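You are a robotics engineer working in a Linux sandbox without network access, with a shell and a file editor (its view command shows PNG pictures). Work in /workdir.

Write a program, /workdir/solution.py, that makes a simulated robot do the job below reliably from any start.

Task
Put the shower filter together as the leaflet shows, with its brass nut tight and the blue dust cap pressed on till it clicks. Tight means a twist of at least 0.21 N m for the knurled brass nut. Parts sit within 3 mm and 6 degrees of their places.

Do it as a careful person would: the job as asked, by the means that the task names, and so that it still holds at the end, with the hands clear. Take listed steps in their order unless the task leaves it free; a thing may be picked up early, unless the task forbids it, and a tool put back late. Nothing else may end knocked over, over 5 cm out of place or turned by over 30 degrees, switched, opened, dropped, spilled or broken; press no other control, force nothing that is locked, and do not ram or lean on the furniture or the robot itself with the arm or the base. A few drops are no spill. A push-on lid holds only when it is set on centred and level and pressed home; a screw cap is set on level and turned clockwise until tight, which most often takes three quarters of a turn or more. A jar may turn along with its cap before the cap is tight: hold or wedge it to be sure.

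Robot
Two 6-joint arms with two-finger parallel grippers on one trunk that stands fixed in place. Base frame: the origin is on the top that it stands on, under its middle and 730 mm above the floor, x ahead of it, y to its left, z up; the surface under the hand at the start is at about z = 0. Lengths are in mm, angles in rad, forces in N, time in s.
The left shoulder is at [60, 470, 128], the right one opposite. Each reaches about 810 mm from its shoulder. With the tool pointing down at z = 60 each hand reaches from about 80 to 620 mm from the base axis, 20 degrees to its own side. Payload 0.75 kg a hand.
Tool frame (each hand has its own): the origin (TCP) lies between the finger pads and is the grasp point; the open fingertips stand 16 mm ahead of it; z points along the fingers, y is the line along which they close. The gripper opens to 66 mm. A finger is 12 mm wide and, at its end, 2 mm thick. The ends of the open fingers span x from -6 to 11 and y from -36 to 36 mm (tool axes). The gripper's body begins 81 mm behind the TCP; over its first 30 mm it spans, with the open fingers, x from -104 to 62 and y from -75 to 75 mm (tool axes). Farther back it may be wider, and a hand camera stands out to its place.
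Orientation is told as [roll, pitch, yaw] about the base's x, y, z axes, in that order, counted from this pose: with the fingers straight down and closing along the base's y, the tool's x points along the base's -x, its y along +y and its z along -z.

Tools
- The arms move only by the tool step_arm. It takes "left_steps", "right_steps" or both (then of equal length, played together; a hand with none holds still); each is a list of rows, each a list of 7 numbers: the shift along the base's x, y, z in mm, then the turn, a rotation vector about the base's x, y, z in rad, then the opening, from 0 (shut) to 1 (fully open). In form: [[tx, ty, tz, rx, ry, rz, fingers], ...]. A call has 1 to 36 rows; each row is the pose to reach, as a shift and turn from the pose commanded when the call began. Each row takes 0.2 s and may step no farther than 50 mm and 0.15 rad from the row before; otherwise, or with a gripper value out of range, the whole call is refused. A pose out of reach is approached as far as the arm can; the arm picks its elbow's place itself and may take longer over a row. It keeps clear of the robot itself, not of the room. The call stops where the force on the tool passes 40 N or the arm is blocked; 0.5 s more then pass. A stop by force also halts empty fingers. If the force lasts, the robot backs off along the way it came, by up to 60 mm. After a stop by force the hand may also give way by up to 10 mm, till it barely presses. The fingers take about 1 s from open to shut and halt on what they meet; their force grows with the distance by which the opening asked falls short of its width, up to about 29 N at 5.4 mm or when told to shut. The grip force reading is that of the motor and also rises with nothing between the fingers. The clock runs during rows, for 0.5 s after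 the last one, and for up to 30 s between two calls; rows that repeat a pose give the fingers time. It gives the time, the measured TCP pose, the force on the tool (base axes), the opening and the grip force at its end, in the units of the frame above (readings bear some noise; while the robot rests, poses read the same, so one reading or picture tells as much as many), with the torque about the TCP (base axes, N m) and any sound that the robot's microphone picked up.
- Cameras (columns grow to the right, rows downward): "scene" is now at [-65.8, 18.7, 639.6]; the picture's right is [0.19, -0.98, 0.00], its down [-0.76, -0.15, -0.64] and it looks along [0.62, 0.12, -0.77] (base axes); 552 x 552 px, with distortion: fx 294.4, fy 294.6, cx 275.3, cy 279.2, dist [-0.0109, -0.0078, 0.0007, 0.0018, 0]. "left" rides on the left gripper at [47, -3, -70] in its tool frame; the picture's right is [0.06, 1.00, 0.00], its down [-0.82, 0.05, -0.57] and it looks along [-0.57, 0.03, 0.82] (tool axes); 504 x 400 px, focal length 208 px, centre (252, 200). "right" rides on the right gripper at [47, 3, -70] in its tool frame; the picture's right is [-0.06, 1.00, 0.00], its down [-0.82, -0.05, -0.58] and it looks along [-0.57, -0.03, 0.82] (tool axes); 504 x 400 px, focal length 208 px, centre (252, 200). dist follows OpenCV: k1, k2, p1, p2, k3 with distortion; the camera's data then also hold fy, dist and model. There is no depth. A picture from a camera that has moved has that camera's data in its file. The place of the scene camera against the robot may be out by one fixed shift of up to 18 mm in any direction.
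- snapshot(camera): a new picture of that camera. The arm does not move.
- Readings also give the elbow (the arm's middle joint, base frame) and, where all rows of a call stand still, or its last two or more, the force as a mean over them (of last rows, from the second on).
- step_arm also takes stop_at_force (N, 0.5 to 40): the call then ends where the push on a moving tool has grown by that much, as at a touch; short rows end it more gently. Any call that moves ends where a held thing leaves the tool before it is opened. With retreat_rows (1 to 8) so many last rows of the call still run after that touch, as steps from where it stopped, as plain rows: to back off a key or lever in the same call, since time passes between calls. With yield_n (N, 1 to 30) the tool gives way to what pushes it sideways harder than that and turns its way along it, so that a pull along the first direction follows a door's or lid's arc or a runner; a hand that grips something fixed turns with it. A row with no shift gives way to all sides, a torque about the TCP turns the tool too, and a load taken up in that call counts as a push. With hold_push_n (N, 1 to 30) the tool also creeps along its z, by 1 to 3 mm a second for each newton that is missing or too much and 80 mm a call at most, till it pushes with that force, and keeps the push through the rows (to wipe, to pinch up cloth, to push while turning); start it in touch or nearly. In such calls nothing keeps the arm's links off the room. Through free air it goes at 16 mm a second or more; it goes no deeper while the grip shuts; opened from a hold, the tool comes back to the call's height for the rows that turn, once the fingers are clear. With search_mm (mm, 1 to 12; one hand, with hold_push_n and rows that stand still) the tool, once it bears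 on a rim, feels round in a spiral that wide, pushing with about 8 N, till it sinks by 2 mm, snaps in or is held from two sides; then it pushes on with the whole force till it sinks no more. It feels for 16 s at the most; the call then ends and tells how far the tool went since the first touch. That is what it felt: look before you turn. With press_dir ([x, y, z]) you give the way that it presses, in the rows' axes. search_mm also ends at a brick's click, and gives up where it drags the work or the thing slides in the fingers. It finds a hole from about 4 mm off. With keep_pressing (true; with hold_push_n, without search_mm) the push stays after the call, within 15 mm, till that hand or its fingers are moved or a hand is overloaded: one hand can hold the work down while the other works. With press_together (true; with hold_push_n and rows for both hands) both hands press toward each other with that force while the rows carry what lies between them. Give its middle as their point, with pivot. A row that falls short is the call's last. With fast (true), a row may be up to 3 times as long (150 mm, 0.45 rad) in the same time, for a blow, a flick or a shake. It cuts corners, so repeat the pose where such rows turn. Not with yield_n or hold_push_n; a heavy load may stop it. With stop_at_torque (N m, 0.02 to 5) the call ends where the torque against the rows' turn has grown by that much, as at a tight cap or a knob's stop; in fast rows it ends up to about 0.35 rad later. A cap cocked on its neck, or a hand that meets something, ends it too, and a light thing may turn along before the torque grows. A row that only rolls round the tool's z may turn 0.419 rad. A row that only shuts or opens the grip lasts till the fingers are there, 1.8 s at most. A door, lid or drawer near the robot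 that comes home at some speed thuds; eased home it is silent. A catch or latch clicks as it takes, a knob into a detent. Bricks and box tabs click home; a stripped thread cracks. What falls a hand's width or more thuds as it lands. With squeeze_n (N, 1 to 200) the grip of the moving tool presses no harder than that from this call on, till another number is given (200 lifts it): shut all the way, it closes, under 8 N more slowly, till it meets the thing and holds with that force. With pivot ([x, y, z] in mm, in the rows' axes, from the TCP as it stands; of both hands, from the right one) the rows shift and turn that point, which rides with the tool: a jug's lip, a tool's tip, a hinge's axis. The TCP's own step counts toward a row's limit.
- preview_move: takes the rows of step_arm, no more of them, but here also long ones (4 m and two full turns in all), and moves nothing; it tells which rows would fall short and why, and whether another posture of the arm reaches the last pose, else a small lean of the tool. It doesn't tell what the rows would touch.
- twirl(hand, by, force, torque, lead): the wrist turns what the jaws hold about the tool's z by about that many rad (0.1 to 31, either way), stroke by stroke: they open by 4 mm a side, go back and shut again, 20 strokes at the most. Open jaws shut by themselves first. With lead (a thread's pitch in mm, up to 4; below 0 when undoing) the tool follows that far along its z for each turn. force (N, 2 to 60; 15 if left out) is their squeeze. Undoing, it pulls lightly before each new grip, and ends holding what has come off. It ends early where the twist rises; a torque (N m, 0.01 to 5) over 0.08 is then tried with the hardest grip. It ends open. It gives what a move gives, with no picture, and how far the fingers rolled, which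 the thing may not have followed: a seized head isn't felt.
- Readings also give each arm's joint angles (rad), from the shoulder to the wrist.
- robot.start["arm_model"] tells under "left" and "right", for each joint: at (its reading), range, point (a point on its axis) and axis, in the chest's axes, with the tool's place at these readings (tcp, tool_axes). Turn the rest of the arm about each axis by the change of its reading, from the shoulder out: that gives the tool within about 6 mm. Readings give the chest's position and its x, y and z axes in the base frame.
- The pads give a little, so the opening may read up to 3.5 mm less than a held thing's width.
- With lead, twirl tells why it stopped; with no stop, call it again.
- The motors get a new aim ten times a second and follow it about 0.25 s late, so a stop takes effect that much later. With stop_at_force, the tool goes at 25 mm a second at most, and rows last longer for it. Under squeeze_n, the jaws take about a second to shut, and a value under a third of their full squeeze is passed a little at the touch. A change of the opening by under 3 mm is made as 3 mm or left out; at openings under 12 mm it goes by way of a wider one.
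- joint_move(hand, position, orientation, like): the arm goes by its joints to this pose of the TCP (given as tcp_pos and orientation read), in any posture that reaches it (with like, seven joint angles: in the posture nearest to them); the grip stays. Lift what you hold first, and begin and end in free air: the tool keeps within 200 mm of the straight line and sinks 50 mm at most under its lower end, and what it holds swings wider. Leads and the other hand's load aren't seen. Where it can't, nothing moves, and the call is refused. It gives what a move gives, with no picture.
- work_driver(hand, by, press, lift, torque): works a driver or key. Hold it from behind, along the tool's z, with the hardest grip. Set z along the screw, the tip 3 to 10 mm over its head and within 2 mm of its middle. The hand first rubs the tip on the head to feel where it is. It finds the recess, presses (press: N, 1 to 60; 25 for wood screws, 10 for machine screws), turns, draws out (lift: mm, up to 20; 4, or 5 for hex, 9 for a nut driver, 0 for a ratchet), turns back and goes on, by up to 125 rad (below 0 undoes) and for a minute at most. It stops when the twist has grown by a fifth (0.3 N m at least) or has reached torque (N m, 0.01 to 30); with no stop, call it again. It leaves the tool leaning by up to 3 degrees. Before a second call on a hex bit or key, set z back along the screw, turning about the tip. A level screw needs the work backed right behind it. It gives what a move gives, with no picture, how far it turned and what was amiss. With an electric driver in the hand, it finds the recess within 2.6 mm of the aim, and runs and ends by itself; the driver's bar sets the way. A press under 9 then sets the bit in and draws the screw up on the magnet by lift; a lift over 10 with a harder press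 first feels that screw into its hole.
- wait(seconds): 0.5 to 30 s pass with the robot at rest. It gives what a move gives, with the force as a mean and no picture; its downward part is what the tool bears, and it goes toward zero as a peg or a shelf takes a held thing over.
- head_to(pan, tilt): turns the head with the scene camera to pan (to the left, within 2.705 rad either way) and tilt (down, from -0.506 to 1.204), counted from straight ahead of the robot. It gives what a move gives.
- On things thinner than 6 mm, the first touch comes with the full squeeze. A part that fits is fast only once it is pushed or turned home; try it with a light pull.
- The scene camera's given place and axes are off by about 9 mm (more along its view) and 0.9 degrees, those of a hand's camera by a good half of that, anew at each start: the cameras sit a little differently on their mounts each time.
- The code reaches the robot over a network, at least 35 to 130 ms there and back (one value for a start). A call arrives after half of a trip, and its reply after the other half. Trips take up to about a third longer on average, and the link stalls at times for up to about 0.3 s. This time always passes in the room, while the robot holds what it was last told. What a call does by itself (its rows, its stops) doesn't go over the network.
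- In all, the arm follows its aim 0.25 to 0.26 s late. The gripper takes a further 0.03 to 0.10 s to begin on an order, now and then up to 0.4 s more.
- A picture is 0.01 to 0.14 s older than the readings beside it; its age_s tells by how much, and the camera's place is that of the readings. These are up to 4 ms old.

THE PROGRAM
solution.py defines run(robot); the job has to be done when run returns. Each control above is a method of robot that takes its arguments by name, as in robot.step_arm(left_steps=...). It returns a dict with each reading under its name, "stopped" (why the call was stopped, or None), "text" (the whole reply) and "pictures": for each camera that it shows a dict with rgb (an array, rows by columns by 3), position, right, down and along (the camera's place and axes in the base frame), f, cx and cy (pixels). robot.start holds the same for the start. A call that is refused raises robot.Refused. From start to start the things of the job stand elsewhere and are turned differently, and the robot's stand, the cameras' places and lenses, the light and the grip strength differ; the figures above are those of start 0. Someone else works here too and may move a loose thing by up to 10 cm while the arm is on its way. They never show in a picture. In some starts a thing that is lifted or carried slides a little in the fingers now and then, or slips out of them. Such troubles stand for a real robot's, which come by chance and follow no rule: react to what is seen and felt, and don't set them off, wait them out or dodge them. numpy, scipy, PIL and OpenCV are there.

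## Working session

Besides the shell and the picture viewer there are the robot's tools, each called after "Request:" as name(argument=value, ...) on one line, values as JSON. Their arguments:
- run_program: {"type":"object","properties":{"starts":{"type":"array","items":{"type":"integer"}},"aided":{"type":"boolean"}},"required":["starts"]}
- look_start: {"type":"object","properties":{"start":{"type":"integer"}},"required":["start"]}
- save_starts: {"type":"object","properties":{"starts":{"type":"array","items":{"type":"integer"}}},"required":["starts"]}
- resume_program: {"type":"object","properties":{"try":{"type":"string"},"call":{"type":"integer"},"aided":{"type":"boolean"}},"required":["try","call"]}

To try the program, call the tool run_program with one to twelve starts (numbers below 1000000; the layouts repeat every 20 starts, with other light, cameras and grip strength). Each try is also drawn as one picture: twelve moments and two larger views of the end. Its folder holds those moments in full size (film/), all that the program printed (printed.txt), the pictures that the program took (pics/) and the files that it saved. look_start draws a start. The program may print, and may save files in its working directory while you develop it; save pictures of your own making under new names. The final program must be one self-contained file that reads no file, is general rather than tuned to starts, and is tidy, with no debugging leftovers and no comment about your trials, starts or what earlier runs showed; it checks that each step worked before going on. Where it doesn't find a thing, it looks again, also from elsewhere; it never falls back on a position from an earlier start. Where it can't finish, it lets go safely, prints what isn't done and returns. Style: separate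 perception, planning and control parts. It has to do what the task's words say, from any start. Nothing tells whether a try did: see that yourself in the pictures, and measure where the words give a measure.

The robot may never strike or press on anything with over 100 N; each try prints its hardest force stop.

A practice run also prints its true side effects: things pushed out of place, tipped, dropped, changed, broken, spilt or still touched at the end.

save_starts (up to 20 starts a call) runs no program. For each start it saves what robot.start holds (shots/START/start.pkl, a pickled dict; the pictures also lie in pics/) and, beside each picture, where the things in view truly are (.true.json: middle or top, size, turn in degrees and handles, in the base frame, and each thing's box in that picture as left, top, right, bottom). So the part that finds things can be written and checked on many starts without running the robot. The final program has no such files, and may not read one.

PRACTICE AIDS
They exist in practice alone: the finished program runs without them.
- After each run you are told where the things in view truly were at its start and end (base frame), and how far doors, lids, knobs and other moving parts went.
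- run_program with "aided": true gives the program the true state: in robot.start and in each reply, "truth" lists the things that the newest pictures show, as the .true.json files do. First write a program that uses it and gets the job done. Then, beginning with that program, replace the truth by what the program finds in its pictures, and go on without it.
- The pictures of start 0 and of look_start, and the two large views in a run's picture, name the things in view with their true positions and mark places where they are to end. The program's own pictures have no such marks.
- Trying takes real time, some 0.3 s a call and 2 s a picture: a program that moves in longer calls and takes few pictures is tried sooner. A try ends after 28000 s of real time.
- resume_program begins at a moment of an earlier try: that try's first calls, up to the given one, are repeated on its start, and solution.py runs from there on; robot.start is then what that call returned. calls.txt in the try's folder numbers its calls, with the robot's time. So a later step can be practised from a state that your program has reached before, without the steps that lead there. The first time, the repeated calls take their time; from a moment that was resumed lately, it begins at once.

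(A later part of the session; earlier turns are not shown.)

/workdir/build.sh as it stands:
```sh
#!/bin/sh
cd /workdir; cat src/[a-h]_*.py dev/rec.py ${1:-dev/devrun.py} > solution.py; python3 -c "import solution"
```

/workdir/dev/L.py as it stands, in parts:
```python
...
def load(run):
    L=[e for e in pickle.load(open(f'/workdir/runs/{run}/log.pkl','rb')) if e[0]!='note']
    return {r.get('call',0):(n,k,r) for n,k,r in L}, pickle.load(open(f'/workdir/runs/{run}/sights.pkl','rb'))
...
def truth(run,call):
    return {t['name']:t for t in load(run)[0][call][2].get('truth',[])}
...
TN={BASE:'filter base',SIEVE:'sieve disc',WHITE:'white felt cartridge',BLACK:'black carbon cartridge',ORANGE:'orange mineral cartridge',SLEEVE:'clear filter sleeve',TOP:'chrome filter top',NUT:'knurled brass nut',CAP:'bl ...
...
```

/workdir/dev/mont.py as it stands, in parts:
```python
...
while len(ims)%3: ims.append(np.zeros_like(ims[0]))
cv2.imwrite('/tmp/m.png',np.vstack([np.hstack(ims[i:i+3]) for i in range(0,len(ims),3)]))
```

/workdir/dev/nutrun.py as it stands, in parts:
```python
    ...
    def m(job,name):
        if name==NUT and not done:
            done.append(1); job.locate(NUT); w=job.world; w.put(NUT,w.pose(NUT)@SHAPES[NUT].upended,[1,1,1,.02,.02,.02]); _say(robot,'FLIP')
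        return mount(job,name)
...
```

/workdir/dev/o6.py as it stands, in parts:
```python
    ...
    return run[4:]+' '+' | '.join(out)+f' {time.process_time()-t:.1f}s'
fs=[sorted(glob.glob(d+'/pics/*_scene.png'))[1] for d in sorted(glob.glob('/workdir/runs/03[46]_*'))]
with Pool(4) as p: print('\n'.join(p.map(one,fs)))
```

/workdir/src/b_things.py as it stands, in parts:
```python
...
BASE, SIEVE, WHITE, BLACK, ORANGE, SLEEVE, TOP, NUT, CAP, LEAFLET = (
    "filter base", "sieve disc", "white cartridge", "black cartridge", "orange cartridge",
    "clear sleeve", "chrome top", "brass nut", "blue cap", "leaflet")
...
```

Request:
resume_program(try="046_start5006", call=181)

```text
start 5006: the program ran to its end; ended at 526 s after 48 calls; force stops 0; side effects: none; picture: runs/048_start5006/film.png
truly, at the start (base frame, mm): filter base middle [262.0, 56.0, 83.0], turned 61.0 degrees; sieve disc middle [283.0, 348.0, 13.0], turned -97.0 degrees; white felt cartridge middle [136.0, 230.0, 20.0], turned -7.0 degrees; black carbon cartridge middle [258.0, 411.0, 18.0], turned -140.0 degrees; orange mineral cartridge middle [331.0, 202.0, 17.0], turned 89.0 degrees; clear filter sleeve middle [347.0, -310.0, 55.0], turned 9.0 degrees; chrome filter top middle [280.0, -168.0, 18.0], turned 167.0 degrees; knurled brass nut middle [204.0, -196.0, 14.0], turned 63.0 degrees; blue dust cap middle [111.0, -250.0, 8.0], turned -6.0 degrees; shower filter leaflet middle [503.0, 42.0, 133.0], turned -90.0 degrees; cartridge board middle [233.0, 309.0, 4.0], turned -97.0 degrees; housing board middle [264.0, -260.0, 4.0], turned -88.0 degrees
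truly, at the end (base frame, mm): filter base middle [262.0, 55.0, 83.0], turned 62.0 degrees; sieve disc middle [261.0, 52.0, 44.0], turned -160.0 degrees; white felt cartridge middle [261.0, 52.0, 61.0], turned -3.0 degrees; black carbon cartridge middle [261.0, 52.0, 85.0], turned 71.0 degrees; orange mineral cartridge middle [261.0, 52.0, 109.0], turned 74.0 degrees; clear filter sleeve middle [261.0, 53.0, 81.0], turned 18.0 degrees; chrome filter top middle [280.0, -168.0, 18.0], turned 167.0 degrees; knurled brass nut middle [204.0, -196.0, 14.0], turned 63.0 degrees; blue dust cap middle [111.0, -250.0, 8.0], turned -6.0 degrees; cartridge board middle [233.0, 309.0, 4.0], turned -97.0 degrees; housing board middle [264.0, -260.0, 4.0], turned -88.0 degrees
stack ['sieve disc', 'white cartridge', 'black cartridge', 'orange cartridge', 'clear sleeve']
cpu 18
```

```bash
cd /workdir; cat runs/048_start5006/trace.txt; ./build.sh dev/layrun.py
```

```text
[181] > mount clear sleeve
[181] > fetch clear sleeve
[183] > study clear sleeve right
[185]    study True
[196]    fetch right 54.8 lean 49 grip [-7.  -0.5 86.7]
[196] > thread clear sleeve right
[201] > enter clear sleeve 120.5
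[201] > align clear sleeve 120.5
[211]    align 2 [0. 0.] [ 0.5  0.3  3.   0.8  1.6 -4.5]
[214]    enter [  2.   -0.5 112.3]
[214] > enter clear sleeve 38.5
[214] > align clear sleeve 38.5
[219]    align 2 [0. 0.] [-0.2  0.8  5.1  0.5  0.1  0.1]
[222]    enter [ 0.3 -0.5 34.7]
[222] > release_height clear sleeve right
[222]    release_height 0
[224] > seated clear sleeve
[225]    seated clear sleeve True [-0.  -0.6 -0.8]
```

Request:
run_program(starts=[6,9,16,19], aided=true)

```text
start 6: the program ran to its end; ended at 817 s after 352 calls; force stops 0; side effects: none; picture: runs/049_start6/film.png
truly, at the start (base frame, mm): filter base middle [262.0, 56.0, 83.0], turned 61.0 degrees; sieve disc middle [283.0, 348.0, 13.0], turned -97.0 degrees; white felt cartridge middle [136.0, 230.0, 20.0], turned -7.0 degrees; black carbon cartridge middle [258.0, 411.0, 18.0], turned -140.0 degrees; orange mineral cartridge middle [331.0, 202.0, 17.0], turned 89.0 degrees; clear filter sleeve middle [347.0, -310.0, 55.0], turned 9.0 degrees; chrome filter top middle [280.0, -168.0, 18.0], turned 167.0 degrees; knurled brass nut middle [204.0, -196.0, 14.0], turned 63.0 degrees; blue dust cap middle [111.0, -250.0, 8.0], turned -6.0 degrees; shower filter leaflet middle [503.0, 42.0, 133.0], turned -90.0 degrees; housing board middle [264.0, -260.0, 4.0], turned -88.0 degrees; cartridge board middle [233.0, 309.0, 4.0], turned -97.0 degrees
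truly, at the end (base frame, mm): filter base middle [262.0, 56.0, 83.0], turned 61.0 degrees; sieve disc middle [262.0, 53.0, 44.0], turned -137.0 degrees; white felt cartridge middle [261.0, 52.0, 61.0], turned -116.0 degrees; black carbon cartridge middle [261.0, 53.0, 85.0], turned -180.0 degrees; orange mineral cartridge middle [331.0, 202.0, 17.0], turned 89.0 degrees; clear filter sleeve middle [347.0, -310.0, 55.0], turned 9.0 degrees; chrome filter top middle [280.0, -168.0, 18.0], turned 167.0 degrees; knurled brass nut middle [204.0, -196.0, 14.0], turned 63.0 degrees; blue dust cap middle [261.0, 53.0, 166.0], turned -88.0 degrees; cartridge board middle [233.0, 309.0, 4.0], turned -97.0 degrees; housing board middle [264.0, -260.0, 4.0], turned -88.0 degrees
sieve disc on; laid; white cartridge on; laid; black cartridge on; laid; blue cap on
cpu 180

start 9: the program ran to its end; ended at 778 s after 336 calls; force stops 0; side effects: none; picture: runs/049_start9/film.png
truly, at the start (base frame, mm): filter base middle [237.0, -12.0, 83.0], turned 105.0 degrees; sieve disc middle [251.0, 391.0, 13.0], turned -12.0 degrees; white felt cartridge middle [314.0, 204.0, 17.0], turned 172.0 degrees; black carbon cartridge middle [169.0, 294.0, 20.0], turned 168.0 degrees; orange mineral cartridge middle [330.0, 305.0, 20.0], turned 96.0 degrees; clear filter sleeve middle [357.0, -332.0, 51.0], turned -2.0 degrees; chrome filter top middle [160.0, -208.0, 18.0], turned 62.0 degrees; knurled brass nut middle [269.0, -105.0, 6.0], turned -80.0 degrees; blue dust cap middle [214.0, -311.0, 16.0], turned 40.0 degrees; shower filter leaflet middle [512.0, 51.0, 133.0], turned -89.0 degrees; housing board middle [229.0, -239.0, 4.0], turned -88.0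 degrees; cartridge board middle [255.0, 296.0, 4.0], turned -70.0 degrees
truly, at the end (base frame, mm): filter base middle [238.0, -14.0, 83.0], turned 105.0 degrees; sieve disc middle [239.0, -17.0, 44.0], turned 4.0 degrees; white felt cartridge middle [239.0, -17.0, 61.0], turned 122.0 degrees; black carbon cartridge middle [238.0, -16.0, 85.0], turned -67.0 degrees; orange mineral cartridge middle [330.0, 305.0, 20.0], turned 96.0 degrees; clear filter sleeve middle [357.0, -332.0, 51.0], turned -2.0 degrees; chrome filter top middle [160.0, -208.0, 18.0], turned 62.0 degrees; knurled brass nut middle [269.0, -105.0, 6.0], turned -80.0 degrees; blue dust cap middle [239.0, -16.0, 166.0], turned -14.0 degrees; cartridge board middle [255.0, 296.0, 4.0], turned -70.0 degrees; housing board middle [229.0, -239.0, 4.0], turned -88.0 degrees
sieve disc on; laid; white cartridge on; laid; black cartridge on; laid; blue cap on
cpu 183

start 16: the program ran to its end; ended at 840 s after 383 calls; force stops 0; side effects: none; picture: runs/049_start16/film.png
truly, at the start (base frame, mm): filter base middle [249.0, -51.0, 83.0], turned 111.0 degrees; sieve disc middle [275.0, 328.0, 13.0], turned 45.0 degrees; white felt cartridge middle [356.0, 268.0, 20.0], turned -102.0 degrees; black carbon cartridge middle [167.0, 272.0, 20.0], turned 3.0 degrees; orange mineral cartridge middle [295.0, 184.0, 20.0], turned -176.0 degrees; clear filter sleeve middle [248.0, -352.0, 51.0], turned -87.0 degrees; chrome filter top middle [359.0, -167.0, 16.0], turned -93.0 degrees; knurled brass nut middle [114.0, -137.0, 6.0], turned 74.0 degrees; blue dust cap middle [98.0, -248.0, 8.0], turned -103.0 degrees; shower filter leaflet middle [515.0, 6.0, 133.0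], turned -88.0 degrees; housing board middle [252.0, -229.0, 4.0], turned -94.0 degrees; cartridge board middle [262.0, 257.0, 4.0], turned -76.0 degrees
truly, at the end (base frame, mm): filter base middle [250.0, -51.0, 83.0], turned 111.0 degrees; sieve disc middle [251.0, -54.0, 44.0], turned 1.0 degrees; white felt cartridge middle [251.0, -54.0, 61.0], turned 72.0 degrees; black carbon cartridge middle [250.0, -54.0, 85.0], turned -150.0 degrees; orange mineral cartridge middle [298.0, 187.0, 20.0], turned -177.0 degrees; clear filter sleeve middle [248.0, -352.0, 51.0], turned -87.0 degrees; chrome filter top middle [359.0, -167.0, 16.0], turned -93.0 degrees; knurled brass nut middle [114.0, -137.0, 6.0], turned 74.0 degrees; blue dust cap middle [251.0, -54.0, 166.0], turned 116.0 degrees; cartridge board middle [266.0, 260.0, 4.0], turned -77.0 degrees; housing board middle [252.0, -229.0, 4.0], turned -94.0 degrees
sieve disc on; laid; white cartridge on; laid; black cartridge on; laid; blue cap on
cpu 186

start 19: the program ran to its end; ended at 827 s after 330 calls; force stops 0; side effects: none; picture: runs/049_start19/film.png
truly, at the start (base frame, mm): filter base middle [228.0, 67.0, 83.0], turned -105.0 degrees; sieve disc middle [201.0, 301.0, 13.0], turned -54.0 degrees; white felt cartridge middle [184.0, 202.0, 20.0], turned -119.0 degrees; black carbon cartridge middle [214.0, 394.0, 12.0], turned 20.0 degrees; orange mineral cartridge middle [347.0, 180.0, 12.0], turned -111.0 degrees; clear filter sleeve middle [341.0, -264.0, 55.0], turned -95.0 degrees; chrome filter top middle [312.0, -106.0, 15.0], turned 172.0 degrees; knurled brass nut middle [333.0, -352.0, 6.0], turned -166.0 degrees; blue dust cap middle [92.0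, -227.0, 8.0], turned 44.0 degrees; housing board middle [273.0, -209.0, 4.0], turned -95.0 degrees; shower filter leaflet middle [492.0, 7.0, 133.0], turned -91.0 degrees; cartridge board middle [239.0, 276.0, 4.0], turned -75.0 degrees
truly, at the end (base frame, mm): filter base middle [228.0, 67.0, 83.0], turned -105.0 degrees; sieve disc middle [228.0, 69.0, 44.0], turned -87.0 degrees; white felt cartridge middle [229.0, 69.0, 61.0], turned 19.0 degrees; black carbon cartridge middle [228.0, 69.0, 85.0], turned 177.0 degrees; orange mineral cartridge middle [347.0, 180.0, 12.0], turned -111.0 degrees; clear filter sleeve middle [341.0, -264.0, 55.0], turned -95.0 degrees; chrome filter top middle [312.0, -106.0, 15.0], turned 172.0 degrees; knurled brass nut middle [333.0, -352.0, 6.0], turned -166.0 degrees; blue dust cap middle [229.0, 70.0, 166.0], turned -150.0 degrees; cartridge board middle [239.0, 276.0, 4.0], turned -75.0 degrees; housing board middle [273.0, -209.0, 4.0], turned -95.0 degrees
sieve disc on; laid; white cartridge on; not laid (the black cartridge slipped out of the left hand); black cartridge on; laid; blue cap on
123:white cartridge slipped out of the right hand 198:black cartridge slipped out of the left hand cpu 170
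```

```bash
cd /workdir; for s in 6 9 16 19; do echo == $s; grep -E "LAY|LAID|   fetch|set_down|TROUBLE" runs/049_start$s/trace.txt | cut -c1-110; done
```

```text
== 6
[29]    fetch left 42.6 lean 1 grip [ 2.5 -0.1 17. ]
[61]    fetch left 41.6 lean 44 grip [-5.5 -0.1 20.1]
[61] > set_down white cartridge left
[77]    fetch left 23.7 lean 89 grip [ 3.  24.4 11.7]
[77] LAY white cartridge 0.12506464412770507 [388.9 134.2  21.6]
[77] > set_down white cartridge left
[84] LAID white cartridge
[104]    fetch left 41.4 lean 90 grip [-12.3  -0.3  14.7]
[104] > set_down white cartridge left
[123]    fetch right 41.6 lean 40 grip [10.  -0.  17.9]
[153]    fetch left 42.1 lean 45 grip [-5.5  0.  18.7]
[153] > set_down black cartridge left
[172]    fetch left 23.5 lean 90 grip [ 7.  26.4 12.1]
[172] LAY black cartridge 0.1234681688849781 [387.7  90.2  21.6]
[172] > set_down black cartridge left
[180] LAID black cartridge
[201]    fetch left 23.7 lean 89 grip [  1.8 -25.8  12.3]
[201] > set_down black cartridge left
[219]    fetch left 41.9 lean 40 grip [10.5  0.2 20.3]
[259]    fetch right 18.8 lean 44 grip [-7.  -0.1 20.8]
[259] > set_down blue cap right
[276]    fetch right 14.4 lean 89 grip [  3.  -12.9   7.1]
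[276] LAY blue cap 0.10852367491252574 [ 203.  -364.     9.8]
[276] > set_down blue cap right
[283] LAID blue cap
[299]    fetch right 14.4 lean 89 grip [  3.3 -13.2   6.3]
[299] > set_down blue cap right
[316]    fetch right 18.6 lean 43 grip [-6.6 -0.  18.4]
== 9
[26]    fetch left 42.7 lean 1 grip [ 3.1  0.1 19.4]
[62]    fetch left 41.6 lean 43 grip [-6.1  0.2 20.3]
[62] > set_down white cartridge left
[78]    fetch left 23.6 lean 91 grip [  2.9 -26.3  12.1]
[78] LAY white cartridge 0.10119186414344379 [396.2   6.4  21.6]
[78] > set_down white cartridge left
[86] LAID white cartridge
[103]    fetch left 41.9 lean 90 grip [10.3  0.3  9.4]
[103] > set_down white cartridge left
[122]    fetch left 41.6 lean 42 grip [-6.1 -0.  21.1]
[164]    fetch left 41.9 lean 45 grip [-5.9 -0.  20.8]
[164] > set_down black cartridge left
[183]    fetch left 23.6 lean 91 grip [ 1.7 25.3 11.7]
[183] LAY black cartridge 0.12920777785656204 [394.6  91.8  21.6]
[183] > set_down black cartridge left
[192] LAID black cartridge
[207]    fetch left 41.8 lean 90 grip [9.9 0.  8.7]
[207] > set_down black cartridge left
[223]    fetch left 41.8 lean 58 grip [-7.6  0.  20.2]
[254]    fetch right 18.7 lean 44 grip [-5.8  0.  20.4]
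[254] > set_down blue cap right
[270]    fetch right 14.4 lean 90 grip [ 1.8 14.6  6.6]
[270] LAY blue cap 0.028971204693646994 [ 154.9 -137.3    9.8]
[270] > set_down blue cap right
[277] LAID blue cap
[296]    fetch left 14.2 lean 89 grip [  3.7 -12.5   7.2]
[296] > set_down blue cap left
[313]    fetch left 18.7 lean 42 grip [-5.3 -0.2 17.5]
== 16
[36]    fetch left 43.1 lean 11 grip [-0.7 -0.1 17.9]
[66]    fetch left 41.5 lean 47 grip [-8.3  1.9 11.9]
[66] > set_down white cartridge left
[85]    fetch left 23.6 lean 89 grip [ 4.2 24.1 12. ]
[85] LAY white cartridge 0.14755503830298594 [399.3  83.9  21.6]
[85] > set_down white cartridge left
[93] LAID white cartridge
[110]    fetch left 23.6 lean 90 grip [ 5.  23.9 11.9]
[110] > set_down white cartridge left
[130]    fetch left 41.9 lean 43 grip [-5.2 -0.5 21.9]
[164]    fetch left 41.9 lean 44 grip [-6.3 -0.3 19.7]
[164] > set_down black cartridge left
[182]    fetch left 23.6 lean 90 grip [ 3.4 26.2 12. ]
[182] LAY black cartridge 0.10380373716210473 [401.9  -0.6  21.6]
[182] > set_down black cartridge left
[190] LAID black cartridge
[209]    fetch right 23.6 lean 91 grip [ 0.6 23.5 11.6]
[209] > set_down black cartridge right
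[229]    fetch left 42.2 lean 42 grip [-5.5 -0.1 22. ]
[263]    fetch right 18.6 lean 44 grip [-7.7  0.1 20.4]
[263] > set_down blue cap right
[282]    fetch right 14.3 lean 92 grip [ 3.4 14.3  7. ]
[282] LAY blue cap 0.0395573014938645 [ 357.5 -295.     9.8]
[282] > set_down blue cap right
[289] LAID blue cap
[303]    fetch right 14.6 lean 90 grip [ 1.3 14.4  6.6]
[303] > set_down blue cap right
[322]    fetch right 18.9 lean 42 grip [-6.2  0.2 17. ]
== 19
[29]    fetch left 42.6 lean 0 grip [ 2.6 -0.1 17.3]
[60]    fetch left 41.9 lean 44 grip [-5.9 -0.  20.9]
[60] > set_down white cartridge left
[76]    fetch left 23.7 lean 88 grip [ 4.8 25.1 12.1]
[76] LAY white cartridge 0.14042901246393008 [376.5   6.8  21.6]
[76] > set_down white cartridge left
[85] LAID white cartridge
[103]    fetch left 23.7 lean 89 grip [  3.2 -25.9  12.4]
[103] > set_down white cartridge left
[123] TROUBLE the white cartridge slipped out of the right hand
[146]    fetch left 41.9 lean 1 grip [ 2.6  0.1 19.8]
[180]    fetch left 41.9 lean 45 grip [-6.1 -0.  21.1]
[180] > set_down black cartridge left
[198] TROUBLE the black cartridge slipped out of the left hand
[213]    fetch left 41.6 lean 53 grip [-5.6  0.4 19.1]
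[251]    fetch left 18.2 lean 44 grip [-7.7  0.1 21.2]
[251] > set_down blue cap left
[269]    fetch left 14.4 lean 90 grip [  1.4 -14.3   6.6]
[269] LAY blue cap 0.05635663120861137 [342.7 303.8   9.8]
[269] > set_down blue cap left
[276] LAID blue cap
[290]    fetch left 14.4 lean 89 grip [  1.9 -16.    7.2]
[290] > set_down blue cap left
[309]    fetch left 18.9 lean 36 grip [ 8.9  0.1 15.4]
```

```bash
cd /workdir; cat > dev/q.py <<'E'
from L import *
run='049_start19'; C,Sg=load(run)
for a,b in ((116,125),(188,200)):
  for k in range(a,b):
    n,kw,r=C[k]
    s='left' if 'left_steps' in kw else 'right'
    T=truth(run,k); t=T.get(TN[WHITE if a<150 else BLACK])
    if n=='step_arm': print(k,s,len(kw[s+'_steps']),r[s+'_tcp_pos'],r[s+'_finger_gap'],r[s+'_grasp_force'],r['stopped'],r.get('heard'))
    else: print(k,n,kw,t and (t['centre'],t['tilt']))
E
dev/py q.py
```

```text
116 right 8 [216.0, -61.7, 35.8] 59.5 0.0 None None
117 right 4 [215.1, -63.0, 36.7] 59.5 0.1 None None
118 snapshot {'camera': 'right'} ([208.0, -60.0, 22.0], 90)
119 right 6 [217.2, -61.8, 17.4] 59.5 0.0 None None
120 right 4 [216.4, -61.5, 18.5] 59.5 0.1 None None
121 right 4 [215.9, -63.0, 19.4] 59.5 0.1 None None
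122 right 2 [215.9, -62.8, 19.5] 41.6 17.9 None None
123 right 7 [215.6, -62.2, 62.0] 1.0 0.0 stopped in row 7 (right hand): the held thing left the tool; the commanded pose is now the measured one None
124 right 2 [215.7, -62.1, 62.1] 15.0 0.0 None None
188 left 2 [247.2, 294.3, 82.8] 58.9 0.1 None None
189 left 23 [228.2, 294.4, 101.6] 58.9 0.1 None None
190 snapshot {'camera': 'left'} ([232.0, 292.0, 30.0], 90)
191 left 8 [230.5, 293.1, 71.7] 58.9 0.1 None None
192 left 4 [231.2, 292.6, 74.0] 58.9 0.0 None None
193 snapshot {'camera': 'left'} ([232.0, 292.0, 30.0], 90)
194 left 7 [230.0, 292.2, 52.9] 58.9 0.0 None None
195 left 4 [230.5, 291.9, 58.3] 58.9 0.1 None None
196 left 4 [230.2, 292.0, 55.4] 58.9 0.3 None None
197 left 2 [230.5, 291.7, 55.5] 23.7 19.0 None None
198 left 7 [231.2, 292.2, 92.5] 0.0 0.8 stopped in row 7 (left hand): the held thing left the tool; the commanded pose is now the measured one None
199 left 2 [231.2, 292.2, 92.5] 14.1 0.1 None None
```

```bash
cd /workdir; rm -rf dev/src_050; cp -r src dev/src_050; cat src/[a-h]_*.py > solution.py; python3 -c "import solution; print('ok')"; awk 'length>120{print "long: "FNR}' solution.py; md5sum solution.py; cp solution.py dev/final_050.py; diff dev/final_046.py solution.py
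```

```text
ok
165e0d326dd3696ae1c6f550697c1b4b  solution.py
199,201c199,201
<     def fills(self, gap):
<         """Whether shut fingers that read this gap have the shape between them."""
<         return -4.5 < gap - 2 * self.radius < 2.5
---
>     def fills(self, gap, grip=np.eye(4)):
>         """Whether shut fingers that read this gap have the shape between them, across or end to end."""
>         return -4.5 < gap - (self.height if abs(grip[2, 1]) > 0.7 else 2 * self.radius) < 2.5
1208,1209c1208,1212
<     """The leans, and the heights on the part from best to worst, at which it may be gripped."""
<     deepest = min(shape.height - 5, 14)
---
>     """Kinds of grip on the part, each as the tool's poses in its frame, from best to worst, and a cost.
> 
>     A short part that lies on its side can also be taken by its ends, which frees it from a wall.
>     """
>     deepest, half, by_ends = min(shape.height - 5, 14), shape.height / 2, []
1211,1214c1214,1222
<         return UPRIGHT_LEANS, shape.height - np.arange(deepest, -1, -1.5)
<     if pose[2, 2] > -0.7:
<         return LYING_LEANS, np.array([max(shape.height / 2, shape.height - 30)])
<     return UPENDED_LEANS, np.arange(min(deepest, shape.height / 2), 0, -1.5)
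---
>         leans, heights = UPRIGHT_LEANS, shape.height - np.arange(deepest, -1, -1.5)
>     elif pose[2, 2] > -0.7:
>         leans, heights = LYING_LEANS, shape.height - np.arange(min(half, 30), min(half, 9) - 1, -7)
>         if half < shape.radius:
>             by_ends = shape.middle @ turned(X, [[np.pi / 2], [-np.pi / 2]]) @ leaning((shape.radius - 6.5) * Z, 0, PAD)
>     else:
>         leans, heights = UPENDED_LEANS, np.arange(min(deepest, half), 0, -1.5)
>     return [*((leaning(np.outer(heights, Z), lean, PAD), 0.7 * abs(lean)) for lean in leans),
>             *((grips, 1.2) for grips in by_ends)]
1311c1319
<         """The best pick for each hand and lean that keeps that margin."""
---
>         """The best pick for each hand and kind of grip that keeps that margin."""
1317,1319c1325,1326
<             frames, (leans, heights) = spun(end, AZIMUTHS), grip_options(shape, end)
<             for side, lean in itertools.product(SIDES, leans):
<                 grips = leaning(np.outer(heights, Z), lean, PAD)
---
>             frames = spun(end, AZIMUTHS)
>             for side, (grips, awkward) in itertools.product(SIDES, grip_options(shape, end)):
1325c1332
<                 cost += 0.6 * np.linspace(0, 1, len(heights))[:, None] + 0.5 * roll + 0.7 * abs(lean)
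---
>                 cost += 0.6 * np.linspace(0, 1, len(grips))[:, None] + 0.5 * roll + awkward
1329c1336
<                 height, azimuth = np.unravel_index(cost.argmin(), cost.shape)
---
>                 rank, azimuth = np.unravel_index(cost.argmin(), cost.shape)
1331c1338
<                     found.append(Pick(side, frames[azimuth], grips[height], cost.min()))
---
>                     found.append(Pick(side, frames[azimuth], grips[rank], cost.min()))
1365,1366c1372,1373
<         rests = [np.eye(4), *(pose_of(shape.radius * Z, np.pi / 2 * way) @ inverse(shape.middle) for way in (Y, -Y))]
<         rest = rests[0] if grip[2, 2] < -0.6 else min(rests[1:], key=lambda rest: (rest @ grip)[2, 2])
---
>         lying = pose_of(shape.radius * Z, np.pi / 2 * unit(np.cross(Z, grip[:3, 2]))) @ inverse(shape.middle)
>         rest = np.eye(4) if grip[2, 2] < -0.6 else lying
1633c1640
<         if load and not SHAPES[load].fills(world.gaps[side]):
---
>         if load and not SHAPES[load].fills(world.gaps[side], world.grip(load)):
1966c1973
<         if not shape.fills(world.gaps[side]):
---
>         if not shape.fills(world.gaps[side], pick.grip):
```

Request:
run_program(starts=[6000,6002,6005,6006,6007,6008,6011,6013,6016,6018,6001,6014])

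```text
start 6000: the program ran to its end; ended at 1172 s after 534 calls; force stops 0; side effects: none; picture: runs/050_start6000/film.png
truly, at the start (base frame, mm): filter base middle [277.0, 132.0, 83.0], turned -42.0 degrees; sieve disc middle [346.0, 417.0, 13.0], turned -20.0 degrees; white felt cartridge middle [252.0, 271.0, 12.0], turned 4.0 degrees; black carbon cartridge middle [304.0, 503.0, 20.0], turned 168.0 degrees; orange mineral cartridge middle [372.0, 339.0, 20.0], turned 165.0 degrees; clear filter sleeve middle [438.0, -222.0, 51.0], turned 45.0 degrees; chrome filter top middle [391.0, -18.0, 18.0], turned -18.0 degrees; knurled brass nut middle [259.0, -46.0, 14.0], turned -64.0 degrees; blue dust cap middle [318.0, -247.0, 8.0], turned -60.0 degrees; housing board middle [338.0, -113.0, 4.0], turned -81.0 degrees; cartridge board middle [324.0, 420.0, 4.0], turned -103.0 degrees; shower filter leaflet middle [586.0, 103.0, 133.0], turned -97.0 degrees
truly, at the end (base frame, mm): filter base middle [277.0, 132.0, 83.0], turned -43.0 degrees; sieve disc middle [275.0, 134.0, 44.0], turned -52.0 degrees; white felt cartridge middle [275.0, 134.0, 61.0], turned -7.0 degrees; black carbon cartridge middle [275.0, 134.0, 85.0], turned 98.0 degrees; orange mineral cartridge middle [275.0, 134.0, 109.0], turned 135.0 degrees; clear filter sleeve middle [274.0, 134.0, 81.0], turned 29.0 degrees; chrome filter top middle [274.0, 134.0, 132.0], turned 123.0 degrees; knurled brass nut middle [275.0, 134.0, 148.0], turned -67.0 degrees; blue dust cap middle [275.0, 134.0, 165.0], turned -148.0 degrees; cartridge board middle [324.0, 420.0, 4.0], turned -103.0 degrees; housing board middle [338.0, -113.0, 4.0], turned -81.0 degrees
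The nut is tight: it bore a twist of 0.42 N m.
The cap has clicked home.

start 6002: the program ran to its end; ended at 1166 s after 565 calls; force stops 0; side effects: none; picture: runs/050_start6002/film.png
truly, at the start (base frame, mm): filter base middle [376.0, 45.0, 83.0], turned 99.0 degrees; sieve disc middle [384.0, 391.0, 13.0], turned -148.0 degrees; white felt cartridge middle [269.0, 247.0, 20.0], turned -36.0 degrees; black carbon cartridge middle [257.0, 342.0, 20.0], turned -155.0 degrees; orange mineral cartridge middle [407.0, 234.0, 20.0], turned 37.0 degrees; clear filter sleeve middle [391.0, -401.0, 27.0], turned -174.0 degrees; chrome filter top middle [249.0, -191.0, 18.0], turned 9.0 degrees; knurled brass nut middle [363.0, -107.0, 6.0], turned 163.0 degrees; blue dust cap middle [194.0, -271.0, 8.0], turned -7.0 degrees; cartridge board middle [332.0, 323.0, 4.0], turned -87.0 degrees; housing board middle [334.0, -250.0, 4.0], turned -87.0 degrees; shower filter leaflet middle [617.0, 24.0, 133.0], turned -91.0 degrees
truly, at the end (base frame, mm): filter base middle [377.0, 46.0, 83.0], turned 100.0 degrees; sieve disc middle [378.0, 43.0, 44.0], turned 165.0 degrees; white felt cartridge middle [378.0, 43.0, 61.0], turned -37.0 degrees; black carbon cartridge middle [378.0, 43.0, 85.0], turned -174.0 degrees; orange mineral cartridge middle [377.0, 43.0, 109.0], turned 6.0 degrees; clear filter sleeve middle [377.0, 43.0, 81.0], turned 167.0 degrees; chrome filter top middle [377.0, 43.0, 132.0], turned -7.0 degrees; knurled brass nut middle [378.0, 43.0, 148.0], turned 140.0 degrees; blue dust cap middle [378.0, 43.0, 165.0], turned -135.0 degrees; cartridge board middle [332.0, 323.0, 4.0], turned -87.0 degrees; housing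 board middle [334.0, -250.0, 4.0], turned -87.0 degrees
The nut is tight: it bore a twist of 0.44 N m.
The cap has clicked home.

start 6005: the program ran to its end; ended at 1394 s after 654 calls; force stops 0; side effects: none; picture: runs/050_start6005/film.png
truly, at the start (base frame, mm): filter base middle [315.0, 119.0, 83.0], turned -77.0 degrees; sieve disc middle [257.0, 444.0, 11.0], turned 124.0 degrees; white felt cartridge middle [359.0, 282.0, 20.0], turned 53.0 degrees; black carbon cartridge middle [263.0, 367.0, 20.0], turned -36.0 degrees; orange mineral cartridge middle [264.0, 237.0, 18.0], turned -43.0 degrees; clear filter sleeve middle [400.0, -275.0, 51.0], turned 77.0 degrees; chrome filter top middle [390.0, -57.0, 14.0], turned -156.0 degrees; knurled brass nut middle [278.0, -298.0, 6.0], turned -20.0 degrees; blue dust cap middle [118.0, -260.0, 8.0], turned -142.0 degrees; shower filter leaflet middle [545.0, 102.0, 133.0], turned -89.0 degrees; cartridge board middle [285.0, 340.0, 4.0], turned -90.0 degrees; housing board middle [284.0, -161.0, 4.0], turned -93.0 degrees
truly, at the end (base frame, mm): filter base middle [315.0, 119.0, 83.0], turned -77.0 degrees; sieve disc middle [315.0, 122.0, 44.0], turned -21.0 degrees; white felt cartridge middle [315.0, 122.0, 61.0], turned 46.0 degrees; black carbon cartridge middle [315.0, 122.0, 85.0], turned -58.0 degrees; orange mineral cartridge middle [315.0, 122.0, 109.0], turned 0.0 degrees; clear filter sleeve middle [314.0, 122.0, 81.0], turned 38.0 degrees; chrome filter top middle [314.0, 122.0, 132.0], turned -158.0 degrees; knurled brass nut middle [315.0, 122.0, 148.0], turned 116.0 degrees; blue dust cap middle [315.0, 122.0, 165.0], turned -59.0 degrees; cartridge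 board middle [285.0, 340.0, 4.0], turned -90.0 degrees; housing board middle [284.0, -161.0, 4.0], turned -93.0 degrees
The nut is tight: it bore a twist of 0.38 N m.
The cap has clicked home.

start 6006: the program ran to its end; ended at 1232 s after 589 calls; force stops 0; side effects: none; picture: runs/050_start6006/film.png
truly, at the start (base frame, mm): filter base middle [262.0, 56.0, 83.0], turned 61.0 degrees; sieve disc middle [283.0, 348.0, 13.0], turned -97.0 degrees; white felt cartridge middle [136.0, 230.0, 20.0], turned -7.0 degrees; black carbon cartridge middle [258.0, 411.0, 18.0], turned -140.0 degrees; orange mineral cartridge middle [331.0, 202.0, 17.0], turned 89.0 degrees; clear filter sleeve middle [347.0, -310.0, 55.0], turned 9.0 degrees; chrome filter top middle [280.0, -168.0, 18.0], turned 167.0 degrees; knurled brass nut middle [204.0, -196.0, 14.0], turned 63.0 degrees; blue dust cap middle [111.0, -250.0, 8.0], turned -6.0 degrees; shower filter leaflet middle [503.0, 42.0, 133.0], turned -90.0 degrees; cartridge board middle [233.0, 309.0, 4.0], turned -97.0 degrees; housing board middle [264.0, -260.0, 4.0], turned -88.0 degrees
truly, at the end (base frame, mm): filter base middle [262.0, 58.0, 83.0], turned 62.0 degrees; sieve disc middle [261.0, 56.0, 44.0], turned -118.0 degrees; white felt cartridge middle [261.0, 56.0, 61.0], turned 12.0 degrees; black carbon cartridge middle [261.0, 56.0, 85.0], turned 63.0 degrees; orange mineral cartridge middle [260.0, 56.0, 109.0], turned 87.0 degrees; clear filter sleeve middle [260.0, 56.0, 81.0], turned 43.0 degrees; chrome filter top middle [261.0, 56.0, 132.0], turned 166.0 degrees; knurled brass nut middle [260.0, 56.0, 148.0], turned 49.0 degrees; blue dust cap middle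 [260.0, 56.0, 165.0], turned -79.0 degrees; cartridge board middle [233.0, 309.0, 4.0], turned -97.0 degrees; housing board middle [264.0, -260.0, 4.0], turned -88.0 degrees
The nut is tight: it bore a twist of 0.41 N m.
The cap has clicked home.

start 6007: the program ran to its end; ended at 1089 s after 507 calls; force stops 0; side effects: none; picture: runs/050_start6007/film.png
truly, at the start (base frame, mm): filter base middle [298.0, -60.0, 83.0], turned -12.0 degrees; sieve disc middle [297.0, 305.0, 5.0], turned -175.0 degrees; white felt cartridge middle [330.0, 64.0, 18.0], turned -134.0 degrees; black carbon cartridge middle [328.0, 210.0, 20.0], turned -124.0 degrees; orange mineral cartridge middle [430.0, 203.0, 19.0], turned -132.0 degrees; clear filter sleeve middle [381.0, -430.0, 55.0], turned 92.0 degrees; chrome filter top middle [406.0, -247.0, 18.0], turned 23.0 degrees; knurled brass nut middle [311.0, -291.0, 14.0], turned -60.0 degrees; blue dust cap middle [199.0, -413.0, 8.0], turned -17.0 degrees; cartridge board middle [334.0, 167.0, 4.0], turned -82.0 degrees; housing board middle [364.0, -330.0, 4.0], turned -102.0 degrees; shower filter leaflet middle [596.0, -83.0, 133.0], turned -92.0 degrees
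truly, at the end (base frame, mm): filter base middle [299.0, -63.0, 83.0], turned -13.0 degrees; sieve disc middle [297.0, -62.0, 44.0], turned -107.0 degrees; white felt cartridge middle [297.0, -62.0, 61.0], turned -170.0 degrees; black carbon cartridge middle [297.0, -62.0, 85.0], turned 171.0 degrees; orange mineral cartridge middle [297.0, -62.0, 109.0], turned 144.0 degrees; clear filter sleeve middle [296.0, -62.0, 81.0], turned 153.0 degrees; chrome filter top middle [296.0, -63.0, 132.0], turned 98.0 degrees; knurled brass nut middle [296.0, -62.0, 148.0], turned -26.0 degrees; blue dust cap middle [296.0, -62.0, 165.0], turned 96.0 degrees; housing board middle [364.0, -330.0, 4.0], turned -102.0 degrees; cartridge board middle [334.0, 167.0, 4.0], turned -82.0 degrees
The nut is tight: it bore a twist of 0.38 N m.
The cap has clicked home.

start 6008: the program ran to its end; ended at 1242 s after 546 calls; force stops 0; side effects: none; picture: runs/050_start6008/film.png
truly, at the start (base frame, mm): filter base middle [179.0, -6.0, 83.0], turned 13.0 degrees; sieve disc middle [226.0, 270.0, 13.0], turned -177.0 degrees; white felt cartridge middle [188.0, 184.0, 20.0], turned -58.0 degrees; black carbon cartridge middle [195.0, 366.0, 17.0], turned 101.0 degrees; orange mineral cartridge middle [73.0, 185.0, 16.0], turned -63.0 degrees; clear filter sleeve middle [63.0, -112.0, 51.0], turned -61.0 degrees; chrome filter top middle [254.0, -230.0, 18.0], turned -111.0 degrees; knurled brass nut middle [225.0, -350.0, 6.0], turned -159.0 degrees; blue dust cap middle [63.0, -342.0, 8.0], turned 37.0 degrees; shower filter leaflet middle [454.0, 44.0, 133.0], turned -87.0 degrees; housing board middle [188.0, -218.0, 4.0], turned -88.0 degrees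; cartridge board middle [183.0, 255.0, 4.0], turned -86.0 degrees
truly, at the end (base frame, mm): filter base middle [179.0, -5.0, 83.0], turned 12.0 degrees; sieve disc middle [177.0, -6.0, 44.0], turned 158.0 degrees; white felt cartridge middle [177.0, -6.0, 61.0], turned -72.0 degrees; black carbon cartridge middle [177.0, -6.0, 85.0], turned -48.0 degrees; orange mineral cartridge middle [177.0, -6.0, 109.0], turned 38.0 degrees; clear filter sleeve middle [176.0, -6.0, 81.0], turned -154.0 degrees; chrome filter top middle [177.0, -6.0, 132.0], turned -89.0 degrees; knurled brass nut middle [176.0, -6.0, 148.0], turned -145.0 degrees; blue dust cap middle [176.0, -6.0, 165.0], turned -69.0 degrees; cartridge board middle [183.0, 255.0, 4.0], turned -86.0 degrees; housing board middle [188.0, -218.0, 4.0], turned -88.0 degrees
The nut is tight: it bore a twist of 0.51 N m.
The cap has clicked home.

start 6011: the program ran to its end; ended at 1327 s after 661 calls; force stops 0; side effects: none; picture: runs/050_start6011/film.png
truly, at the start (base frame, mm): filter base middle [389.0, 66.0, 83.0], turned -128.0 degrees; sieve disc middle [383.0, 365.0, 13.0], turned -58.0 degrees; white felt cartridge middle [348.0, 220.0, 17.0], turned -14.0 degrees; black carbon cartridge middle [303.0, 406.0, 20.0], turned -135.0 degrees; orange mineral cartridge middle [239.0, 227.0, 16.0], turned 98.0 degrees; clear filter sleeve middle [399.0, -363.0, 51.0], turned -173.0 degrees; chrome filter top middle [223.0, -158.0, 10.0], turned 28.0 degrees; knurled brass nut middle [435.0, -111.0, 6.0], turned -109.0 degrees; blue dust cap middle [252.0, -229.0, 16.0], turned 56.0 degrees; housing board middle [345.0, -240.0, 4.0], turned -93.0 degrees; shower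 filter leaflet middle [592.0, 37.0, 133.0], turned -83.0 degrees; cartridge board middle [315.0, 332.0, 4.0], turned -95.0 degrees
truly, at the end (base frame, mm): filter base middle [389.0, 67.0, 83.0], turned -127.0 degrees; sieve disc middle [390.0, 70.0, 44.0], turned -14.0 degrees; white felt cartridge middle [390.0, 70.0, 61.0], turned -2.0 degrees; black carbon cartridge middle [390.0, 70.0, 85.0], turned 69.0 degrees; orange mineral cartridge middle [390.0, 70.0, 109.0], turned 36.0 degrees; clear filter sleeve middle [391.0, 70.0, 81.0], turned 122.0 degrees; chrome filter top middle [391.0, 69.0, 132.0], turned -93.0 degrees; knurled brass nut middle [391.0, 70.0, 148.0], turned 148.0 degrees; blue dust cap middle [391.0, 70.0, 165.0], turned -98.0 degrees; cartridge board middle [315.0, 332.0, 4.0], turned -95.0 degrees; housing board middle [345.0, -240.0, 4.0], turned -93.0 degrees
The nut is tight: it bore a twist of 0.47 N m.
The cap has clicked home.

start 6013: the program ran to its end; ended at 1080 s after 494 calls; force stops 0; side effects: none; picture: runs/050_start6013/film.png
truly, at the start (base frame, mm): filter base middle [215.0, 108.0, 83.0], turned 60.0 degrees; sieve disc middle [324.0, 438.0, 12.0], turned 96.0 degrees; white felt cartridge middle [272.0, 237.0, 18.0], turned 28.0 degrees; black carbon cartridge middle [210.0, 389.0, 20.0], turned 115.0 degrees; orange mineral cartridge middle [184.0, 225.0, 12.0], turned -146.0 degrees; clear filter sleeve middle [257.0, -99.0, 55.0], turned -92.0 degrees; chrome filter top middle [369.0, -147.0, 18.0], turned 178.0 degrees; knurled brass nut middle [408.0, -237.0, 6.0], turned 164.0 degrees; blue dust cap middle [215.0, -269.0, 16.0], turned -176.0 degrees; cartridge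 board middle [291.0, 341.0, 4.0], turned -91.0 degrees; housing board middle [285.0, -180.0, 4.0], turned -90.0 degrees; shower filter leaflet middle [567.0, 117.0, 133.0], turned -91.0 degrees
truly, at the end (base frame, mm): filter base middle [216.0, 110.0, 83.0], turned 59.0 degrees; sieve disc middle [215.0, 107.0, 44.0], turned -57.0 degrees; white felt cartridge middle [215.0, 107.0, 61.0], turned 47.0 degrees; black carbon cartridge middle [215.0, 107.0, 85.0], turned 54.0 degrees; orange mineral cartridge middle [215.0, 107.0, 109.0], turned -124.0 degrees; clear filter sleeve middle [215.0, 107.0, 81.0], turned -102.0 degrees; chrome filter top middle [215.0, 107.0, 132.0], turned -137.0 degrees; knurled brass nut middle [215.0, 107.0, 148.0], turned 65.0 degrees; blue dust cap middle [215.0, 107.0, 165.0], turned 155.0 degrees; cartridge board middle [291.0, 341.0, 4.0], turned -91.0 degrees; housing board middle [285.0, -180.0, 4.0], turned -90.0 degrees
The nut is tight: it bore a twist of 0.36 N m.
The cap has clicked home.

start 6016: the program ran to its end; ended at 1324 s after 650 calls; force stops 0; side effects: none; picture: runs/050_start6016/film.png
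truly, at the start (base frame, mm): filter base middle [249.0, -51.0, 83.0], turned 111.0 degrees; sieve disc middle [275.0, 328.0, 13.0], turned 45.0 degrees; white felt cartridge middle [356.0, 268.0, 20.0], turned -102.0 degrees; black carbon cartridge middle [167.0, 272.0, 20.0], turned 3.0 degrees; orange mineral cartridge middle [295.0, 184.0, 20.0], turned -176.0 degrees; clear filter sleeve middle [248.0, -352.0, 51.0], turned -87.0 degrees; chrome filter top middle [359.0, -167.0, 16.0], turned -93.0 degrees; knurled brass nut middle [114.0, -137.0, 6.0], turned 74.0 degrees; blue dust cap middle [98.0, -248.0, 8.0], turned -103.0 degrees; shower filter leaflet middle [515.0, 6.0, 133.0], turned -88.0 degrees; cartridge board middle [262.0, 257.0, 4.0], turned -76.0 degrees; housing board middle [252.0, -229.0, 4.0], turned -94.0 degrees
truly, at the end (base frame, mm): filter base middle [249.0, -48.0, 83.0], turned 108.0 degrees; sieve disc middle [250.0, -51.0, 44.0], turned 6.0 degrees; white felt cartridge middle [250.0, -51.0, 61.0], turned -134.0 degrees; black carbon cartridge middle [250.0, -51.0, 85.0], turned -11.0 degrees; orange mineral cartridge middle [250.0, -51.0, 109.0], turned 169.0 degrees; clear filter sleeve middle [249.0, -51.0, 81.0], turned -28.0 degrees; chrome filter top middle [250.0, -52.0, 132.0], turned -84.0 degrees; knurled brass nut middle [250.0, -51.0, 148.0], turned 30.0 degrees; blue dust cap middle [250.0, -51.0, 165.0], turned -99.0 degrees; cartridge board middle [263.0, 257.0, 4.0], turned -76.0 degrees; housing board middle [252.0, -229.0, 4.0], turned -94.0 degrees
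The nut is tight: it bore a twist of 0.38 N m.
The cap has clicked home.

start 6018: the program ran to its end; ended at 1290 s after 644 calls; force stops 0; side effects: none; picture: runs/050_start6018/film.png
truly, at the start (base frame, mm): filter base middle [229.0, 46.0, 83.0], turned -147.0 degrees; sieve disc middle [331.0, 454.0, 13.0], turned 27.0 degrees; white felt cartridge middle [298.0, 271.0, 20.0], turned 76.0 degrees; black carbon cartridge middle [227.0, 418.0, 20.0], turned 19.0 degrees; orange mineral cartridge middle [373.0, 217.0, 12.0], turned 39.0 degrees; clear filter sleeve middle [390.0, -264.0, 51.0], turned -158.0 degrees; chrome filter top middle [340.0, -109.0, 18.0], turned -163.0 degrees; knurled brass nut middle [220.0, -138.0, 14.0], turned 25.0 degrees; blue dust cap middle [151.0, -228.0, 8.0], turned -37.0 degrees; housing board middle [289.0, -185.0, 4.0], turned -106.0 degrees; shower filter leaflet middle [556.0, 54.0, 133.0], turned -90.0 degrees; cartridge board middle [281.0, 360.0, 4.0], turned -85.0 degrees
truly, at the end (base frame, mm): filter base middle [230.0, 46.0, 83.0], turned -148.0 degrees; sieve disc middle [233.0, 48.0, 44.0], turned -132.0 degrees; white felt cartridge middle [233.0, 48.0, 61.0], turned 51.0 degrees; black carbon cartridge middle [233.0, 47.0, 85.0], turned -2.0 degrees; orange mineral cartridge middle [233.0, 47.0, 109.0], turned 6.0 degrees; clear filter sleeve middle [233.0, 47.0, 81.0], turned -96.0 degrees; chrome filter top middle [233.0, 47.0, 132.0], turned -153.0 degrees; knurled brass nut middle [233.0, 47.0, 148.0], turned 2.0 degrees; blue dust cap middle [233.0, 47.0, 165.0], turned -26.0 degrees; cartridge board middle [281.0, 360.0, 4.0], turned -85.0 degrees; housing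 board middle [289.0, -185.0, 4.0], turned -106.0 degrees
The nut is tight: it bore a twist of 0.42 N m.
The cap has clicked home.

start 6001: the program ran to its end; ended at 1422 s after 716 calls; force stops 0; side effects: none; picture: runs/050_start6001/film.png
truly, at the start (base frame, mm): filter base middle [335.0, 15.0, 83.0], turned -131.0 degrees; sieve disc middle [343.0, 329.0, 13.0], turned -118.0 degrees; white felt cartridge middle [271.0, 177.0, 12.0], turned 13.0 degrees; black carbon cartridge middle [253.0, 369.0, 20.0], turned 173.0 degrees; orange mineral cartridge middle [398.0, 213.0, 20.0], turned 94.0 degrees; clear filter sleeve middle [333.0, -162.0, 55.0], turned 140.0 degrees; chrome filter top middle [430.0, -118.0, 14.0], turned 159.0 degrees; knurled brass nut middle [454.0, -213.0, 6.0], turned 124.0 degrees; blue dust cap middle [217.0, -249.0, 8.0], turned -94.0 degrees; cartridge board middle [323.0, 298.0, 4.0], turned -96.0 degrees; shower filter leaflet middle [592.0, 73.0, 133.0], turned -90.0 degrees; housing board middle [335.0, -230.0, 4.0], turned -90.0 degrees
truly, at the end (base frame, mm): filter base middle [335.0, 18.0, 83.0], turned -131.0 degrees; sieve disc middle [337.0, 20.0, 44.0], turned -143.0 degrees; white felt cartridge middle [337.0, 21.0, 61.0], turned 25.0 degrees; black carbon cartridge middle [337.0, 21.0, 85.0], turned -170.0 degrees; orange mineral cartridge middle [337.0, 21.0, 109.0], turned 82.0 degrees; clear filter sleeve middle [338.0, 21.0, 81.0], turned 141.0 degrees; chrome filter top middle [337.0, 21.0, 132.0], turned 131.0 degrees; knurled brass nut middle [337.0, 20.0, 148.0], turned -170.0 degrees; blue dust cap middle [337.0, 20.0, 165.0], turned -74.0 degrees; cartridge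 board middle [323.0, 298.0, 4.0], turned -96.0 degrees; housing board middle [335.0, -230.0, 4.0], turned -90.0 degrees
The nut is tight: it bore a twist of 0.41 N m.
The cap has clicked home.

start 6014: the program ran to its end; ended at 1334 s after 705 calls; force stops 0; side effects: none; picture: runs/050_start6014/film.png
truly, at the start (base frame, mm): filter base middle [266.0, 47.0, 83.0], turned -63.0 degrees; sieve disc middle [334.0, 383.0, 13.0], turned -159.0 degrees; white felt cartridge middle [261.0, 224.0, 12.0], turned -28.0 degrees; black carbon cartridge middle [252.0, 410.0, 20.0], turned 62.0 degrees; orange mineral cartridge middle [164.0, 237.0, 12.0], turned 111.0 degrees; clear filter sleeve middle [306.0, -273.0, 55.0], turned 153.0 degrees; chrome filter top middle [340.0, -135.0, 18.0], turned -47.0 degrees; knurled brass nut middle [260.0, -135.0, 14.0], turned 162.0 degrees; blue dust cap middle [209.0, -201.0, 16.0], turned 90.0 degrees; housing board middle [283.0, -195.0, 4.0], turned -86.0 degrees; shower filter leaflet middle [548.0, 13.0, 133.0], turned -96.0 degrees; cartridge board middle [283.0, 389.0, 4.0], turned -109.0 degrees
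truly, at the end (base frame, mm): filter base middle [267.0, 51.0, 83.0], turned -61.0 degrees; sieve disc middle [266.0, 53.0, 44.0], turned 85.0 degrees; white felt cartridge middle [266.0, 53.0, 61.0], turned -40.0 degrees; black carbon cartridge middle [266.0, 53.0, 85.0], turned 16.0 degrees; orange mineral cartridge middle [265.0, 53.0, 109.0], turned 110.0 degrees; clear filter sleeve middle [265.0, 53.0, 81.0], turned 168.0 degrees; chrome filter top middle [265.0, 53.0, 132.0], turned -26.0 degrees; knurled brass nut middle [265.0, 53.0, 148.0], turned 125.0 degrees; blue dust cap middle [265.0, 53.0, 165.0], turned 96.0 degrees; cartridge board middle [283.0, 389.0, 4.0], turned -109.0 degrees; housing board middle [283.0, -195.0, 4.0], turned -86.0 degrees
The nut is tight: it bore a twist of 0.40 N m.
The cap has clicked home.
```

```bash
cd /workdir; md5sum solution.py dev/final_050.py runs/050_start6014/solution.py; for d in runs/050_*; do echo $d scene pics: $(ls $d/pics | grep "scene.png" | sed 's/_scene.png//' | tr '\n' ' ') head_to: $(grep -c head_to $d/calls.txt); done; ls runs/050_start6014/film; python3 - <<'E'
import glob,cv2,numpy as np
ims=[]
for d in sorted(glob.glob('/workdir/runs/050_*')):
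    f=sorted(x for x in glob.glob(d+'/film/*.png') if 'left' not in x and 'right' not in x)
    im=cv2.imread(f[-1]); h,w=im.shape[:2]
    im=cv2.resize(im[int(.12*h):int(.72*h)],(500,300),interpolation=cv2.INTER_AREA)
    cv2.putText(im,d[-4:],(5,18),0,0.6,(0,255,255),2); ims.append(im)
cv2.imwrite('/tmp/m.png',np.vstack([np.hstack(ims[i:i+3]) for i in range(0,12,3)]))
E
```

```text
165e0d326dd3696ae1c6f550697c1b4b  solution.py
165e0d326dd3696ae1c6f550697c1b4b  dev/final_050.py
165e0d326dd3696ae1c6f550697c1b4b  runs/050_start6014/solution.py
runs/050_start6000 scene pics: 000 004 248 head_to: 1
runs/050_start6001 scene pics: 000 005 head_to: 0
runs/050_start6002 scene pics: 000 004 head_to: 0
runs/050_start6005 scene pics: 000 004 head_to: 0
runs/050_start6006 scene pics: 000 005 head_to: 0
runs/050_start6007 scene pics: 000 004 head_to: 0
runs/050_start6008 scene pics: 000 004 head_to: 0
runs/050_start6011 scene pics: 000 005 251 head_to: 1
runs/050_start6013 scene pics: 000 004 head_to: 0
runs/050_start6014 scene pics: 000 005 head_to: 0
runs/050_start6016 scene pics: 000 005 head_to: 0
runs/050_start6018 scene pics: 000 004 head_to: 0
00_0s.png
01_39s.png
02_97s.png
03_143s.png
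04_203s.png
05_327s.png
06_450s.png
07_699s.png
08_821s.png
09_960s.png
10_1186s.png
11_1334s.png
```

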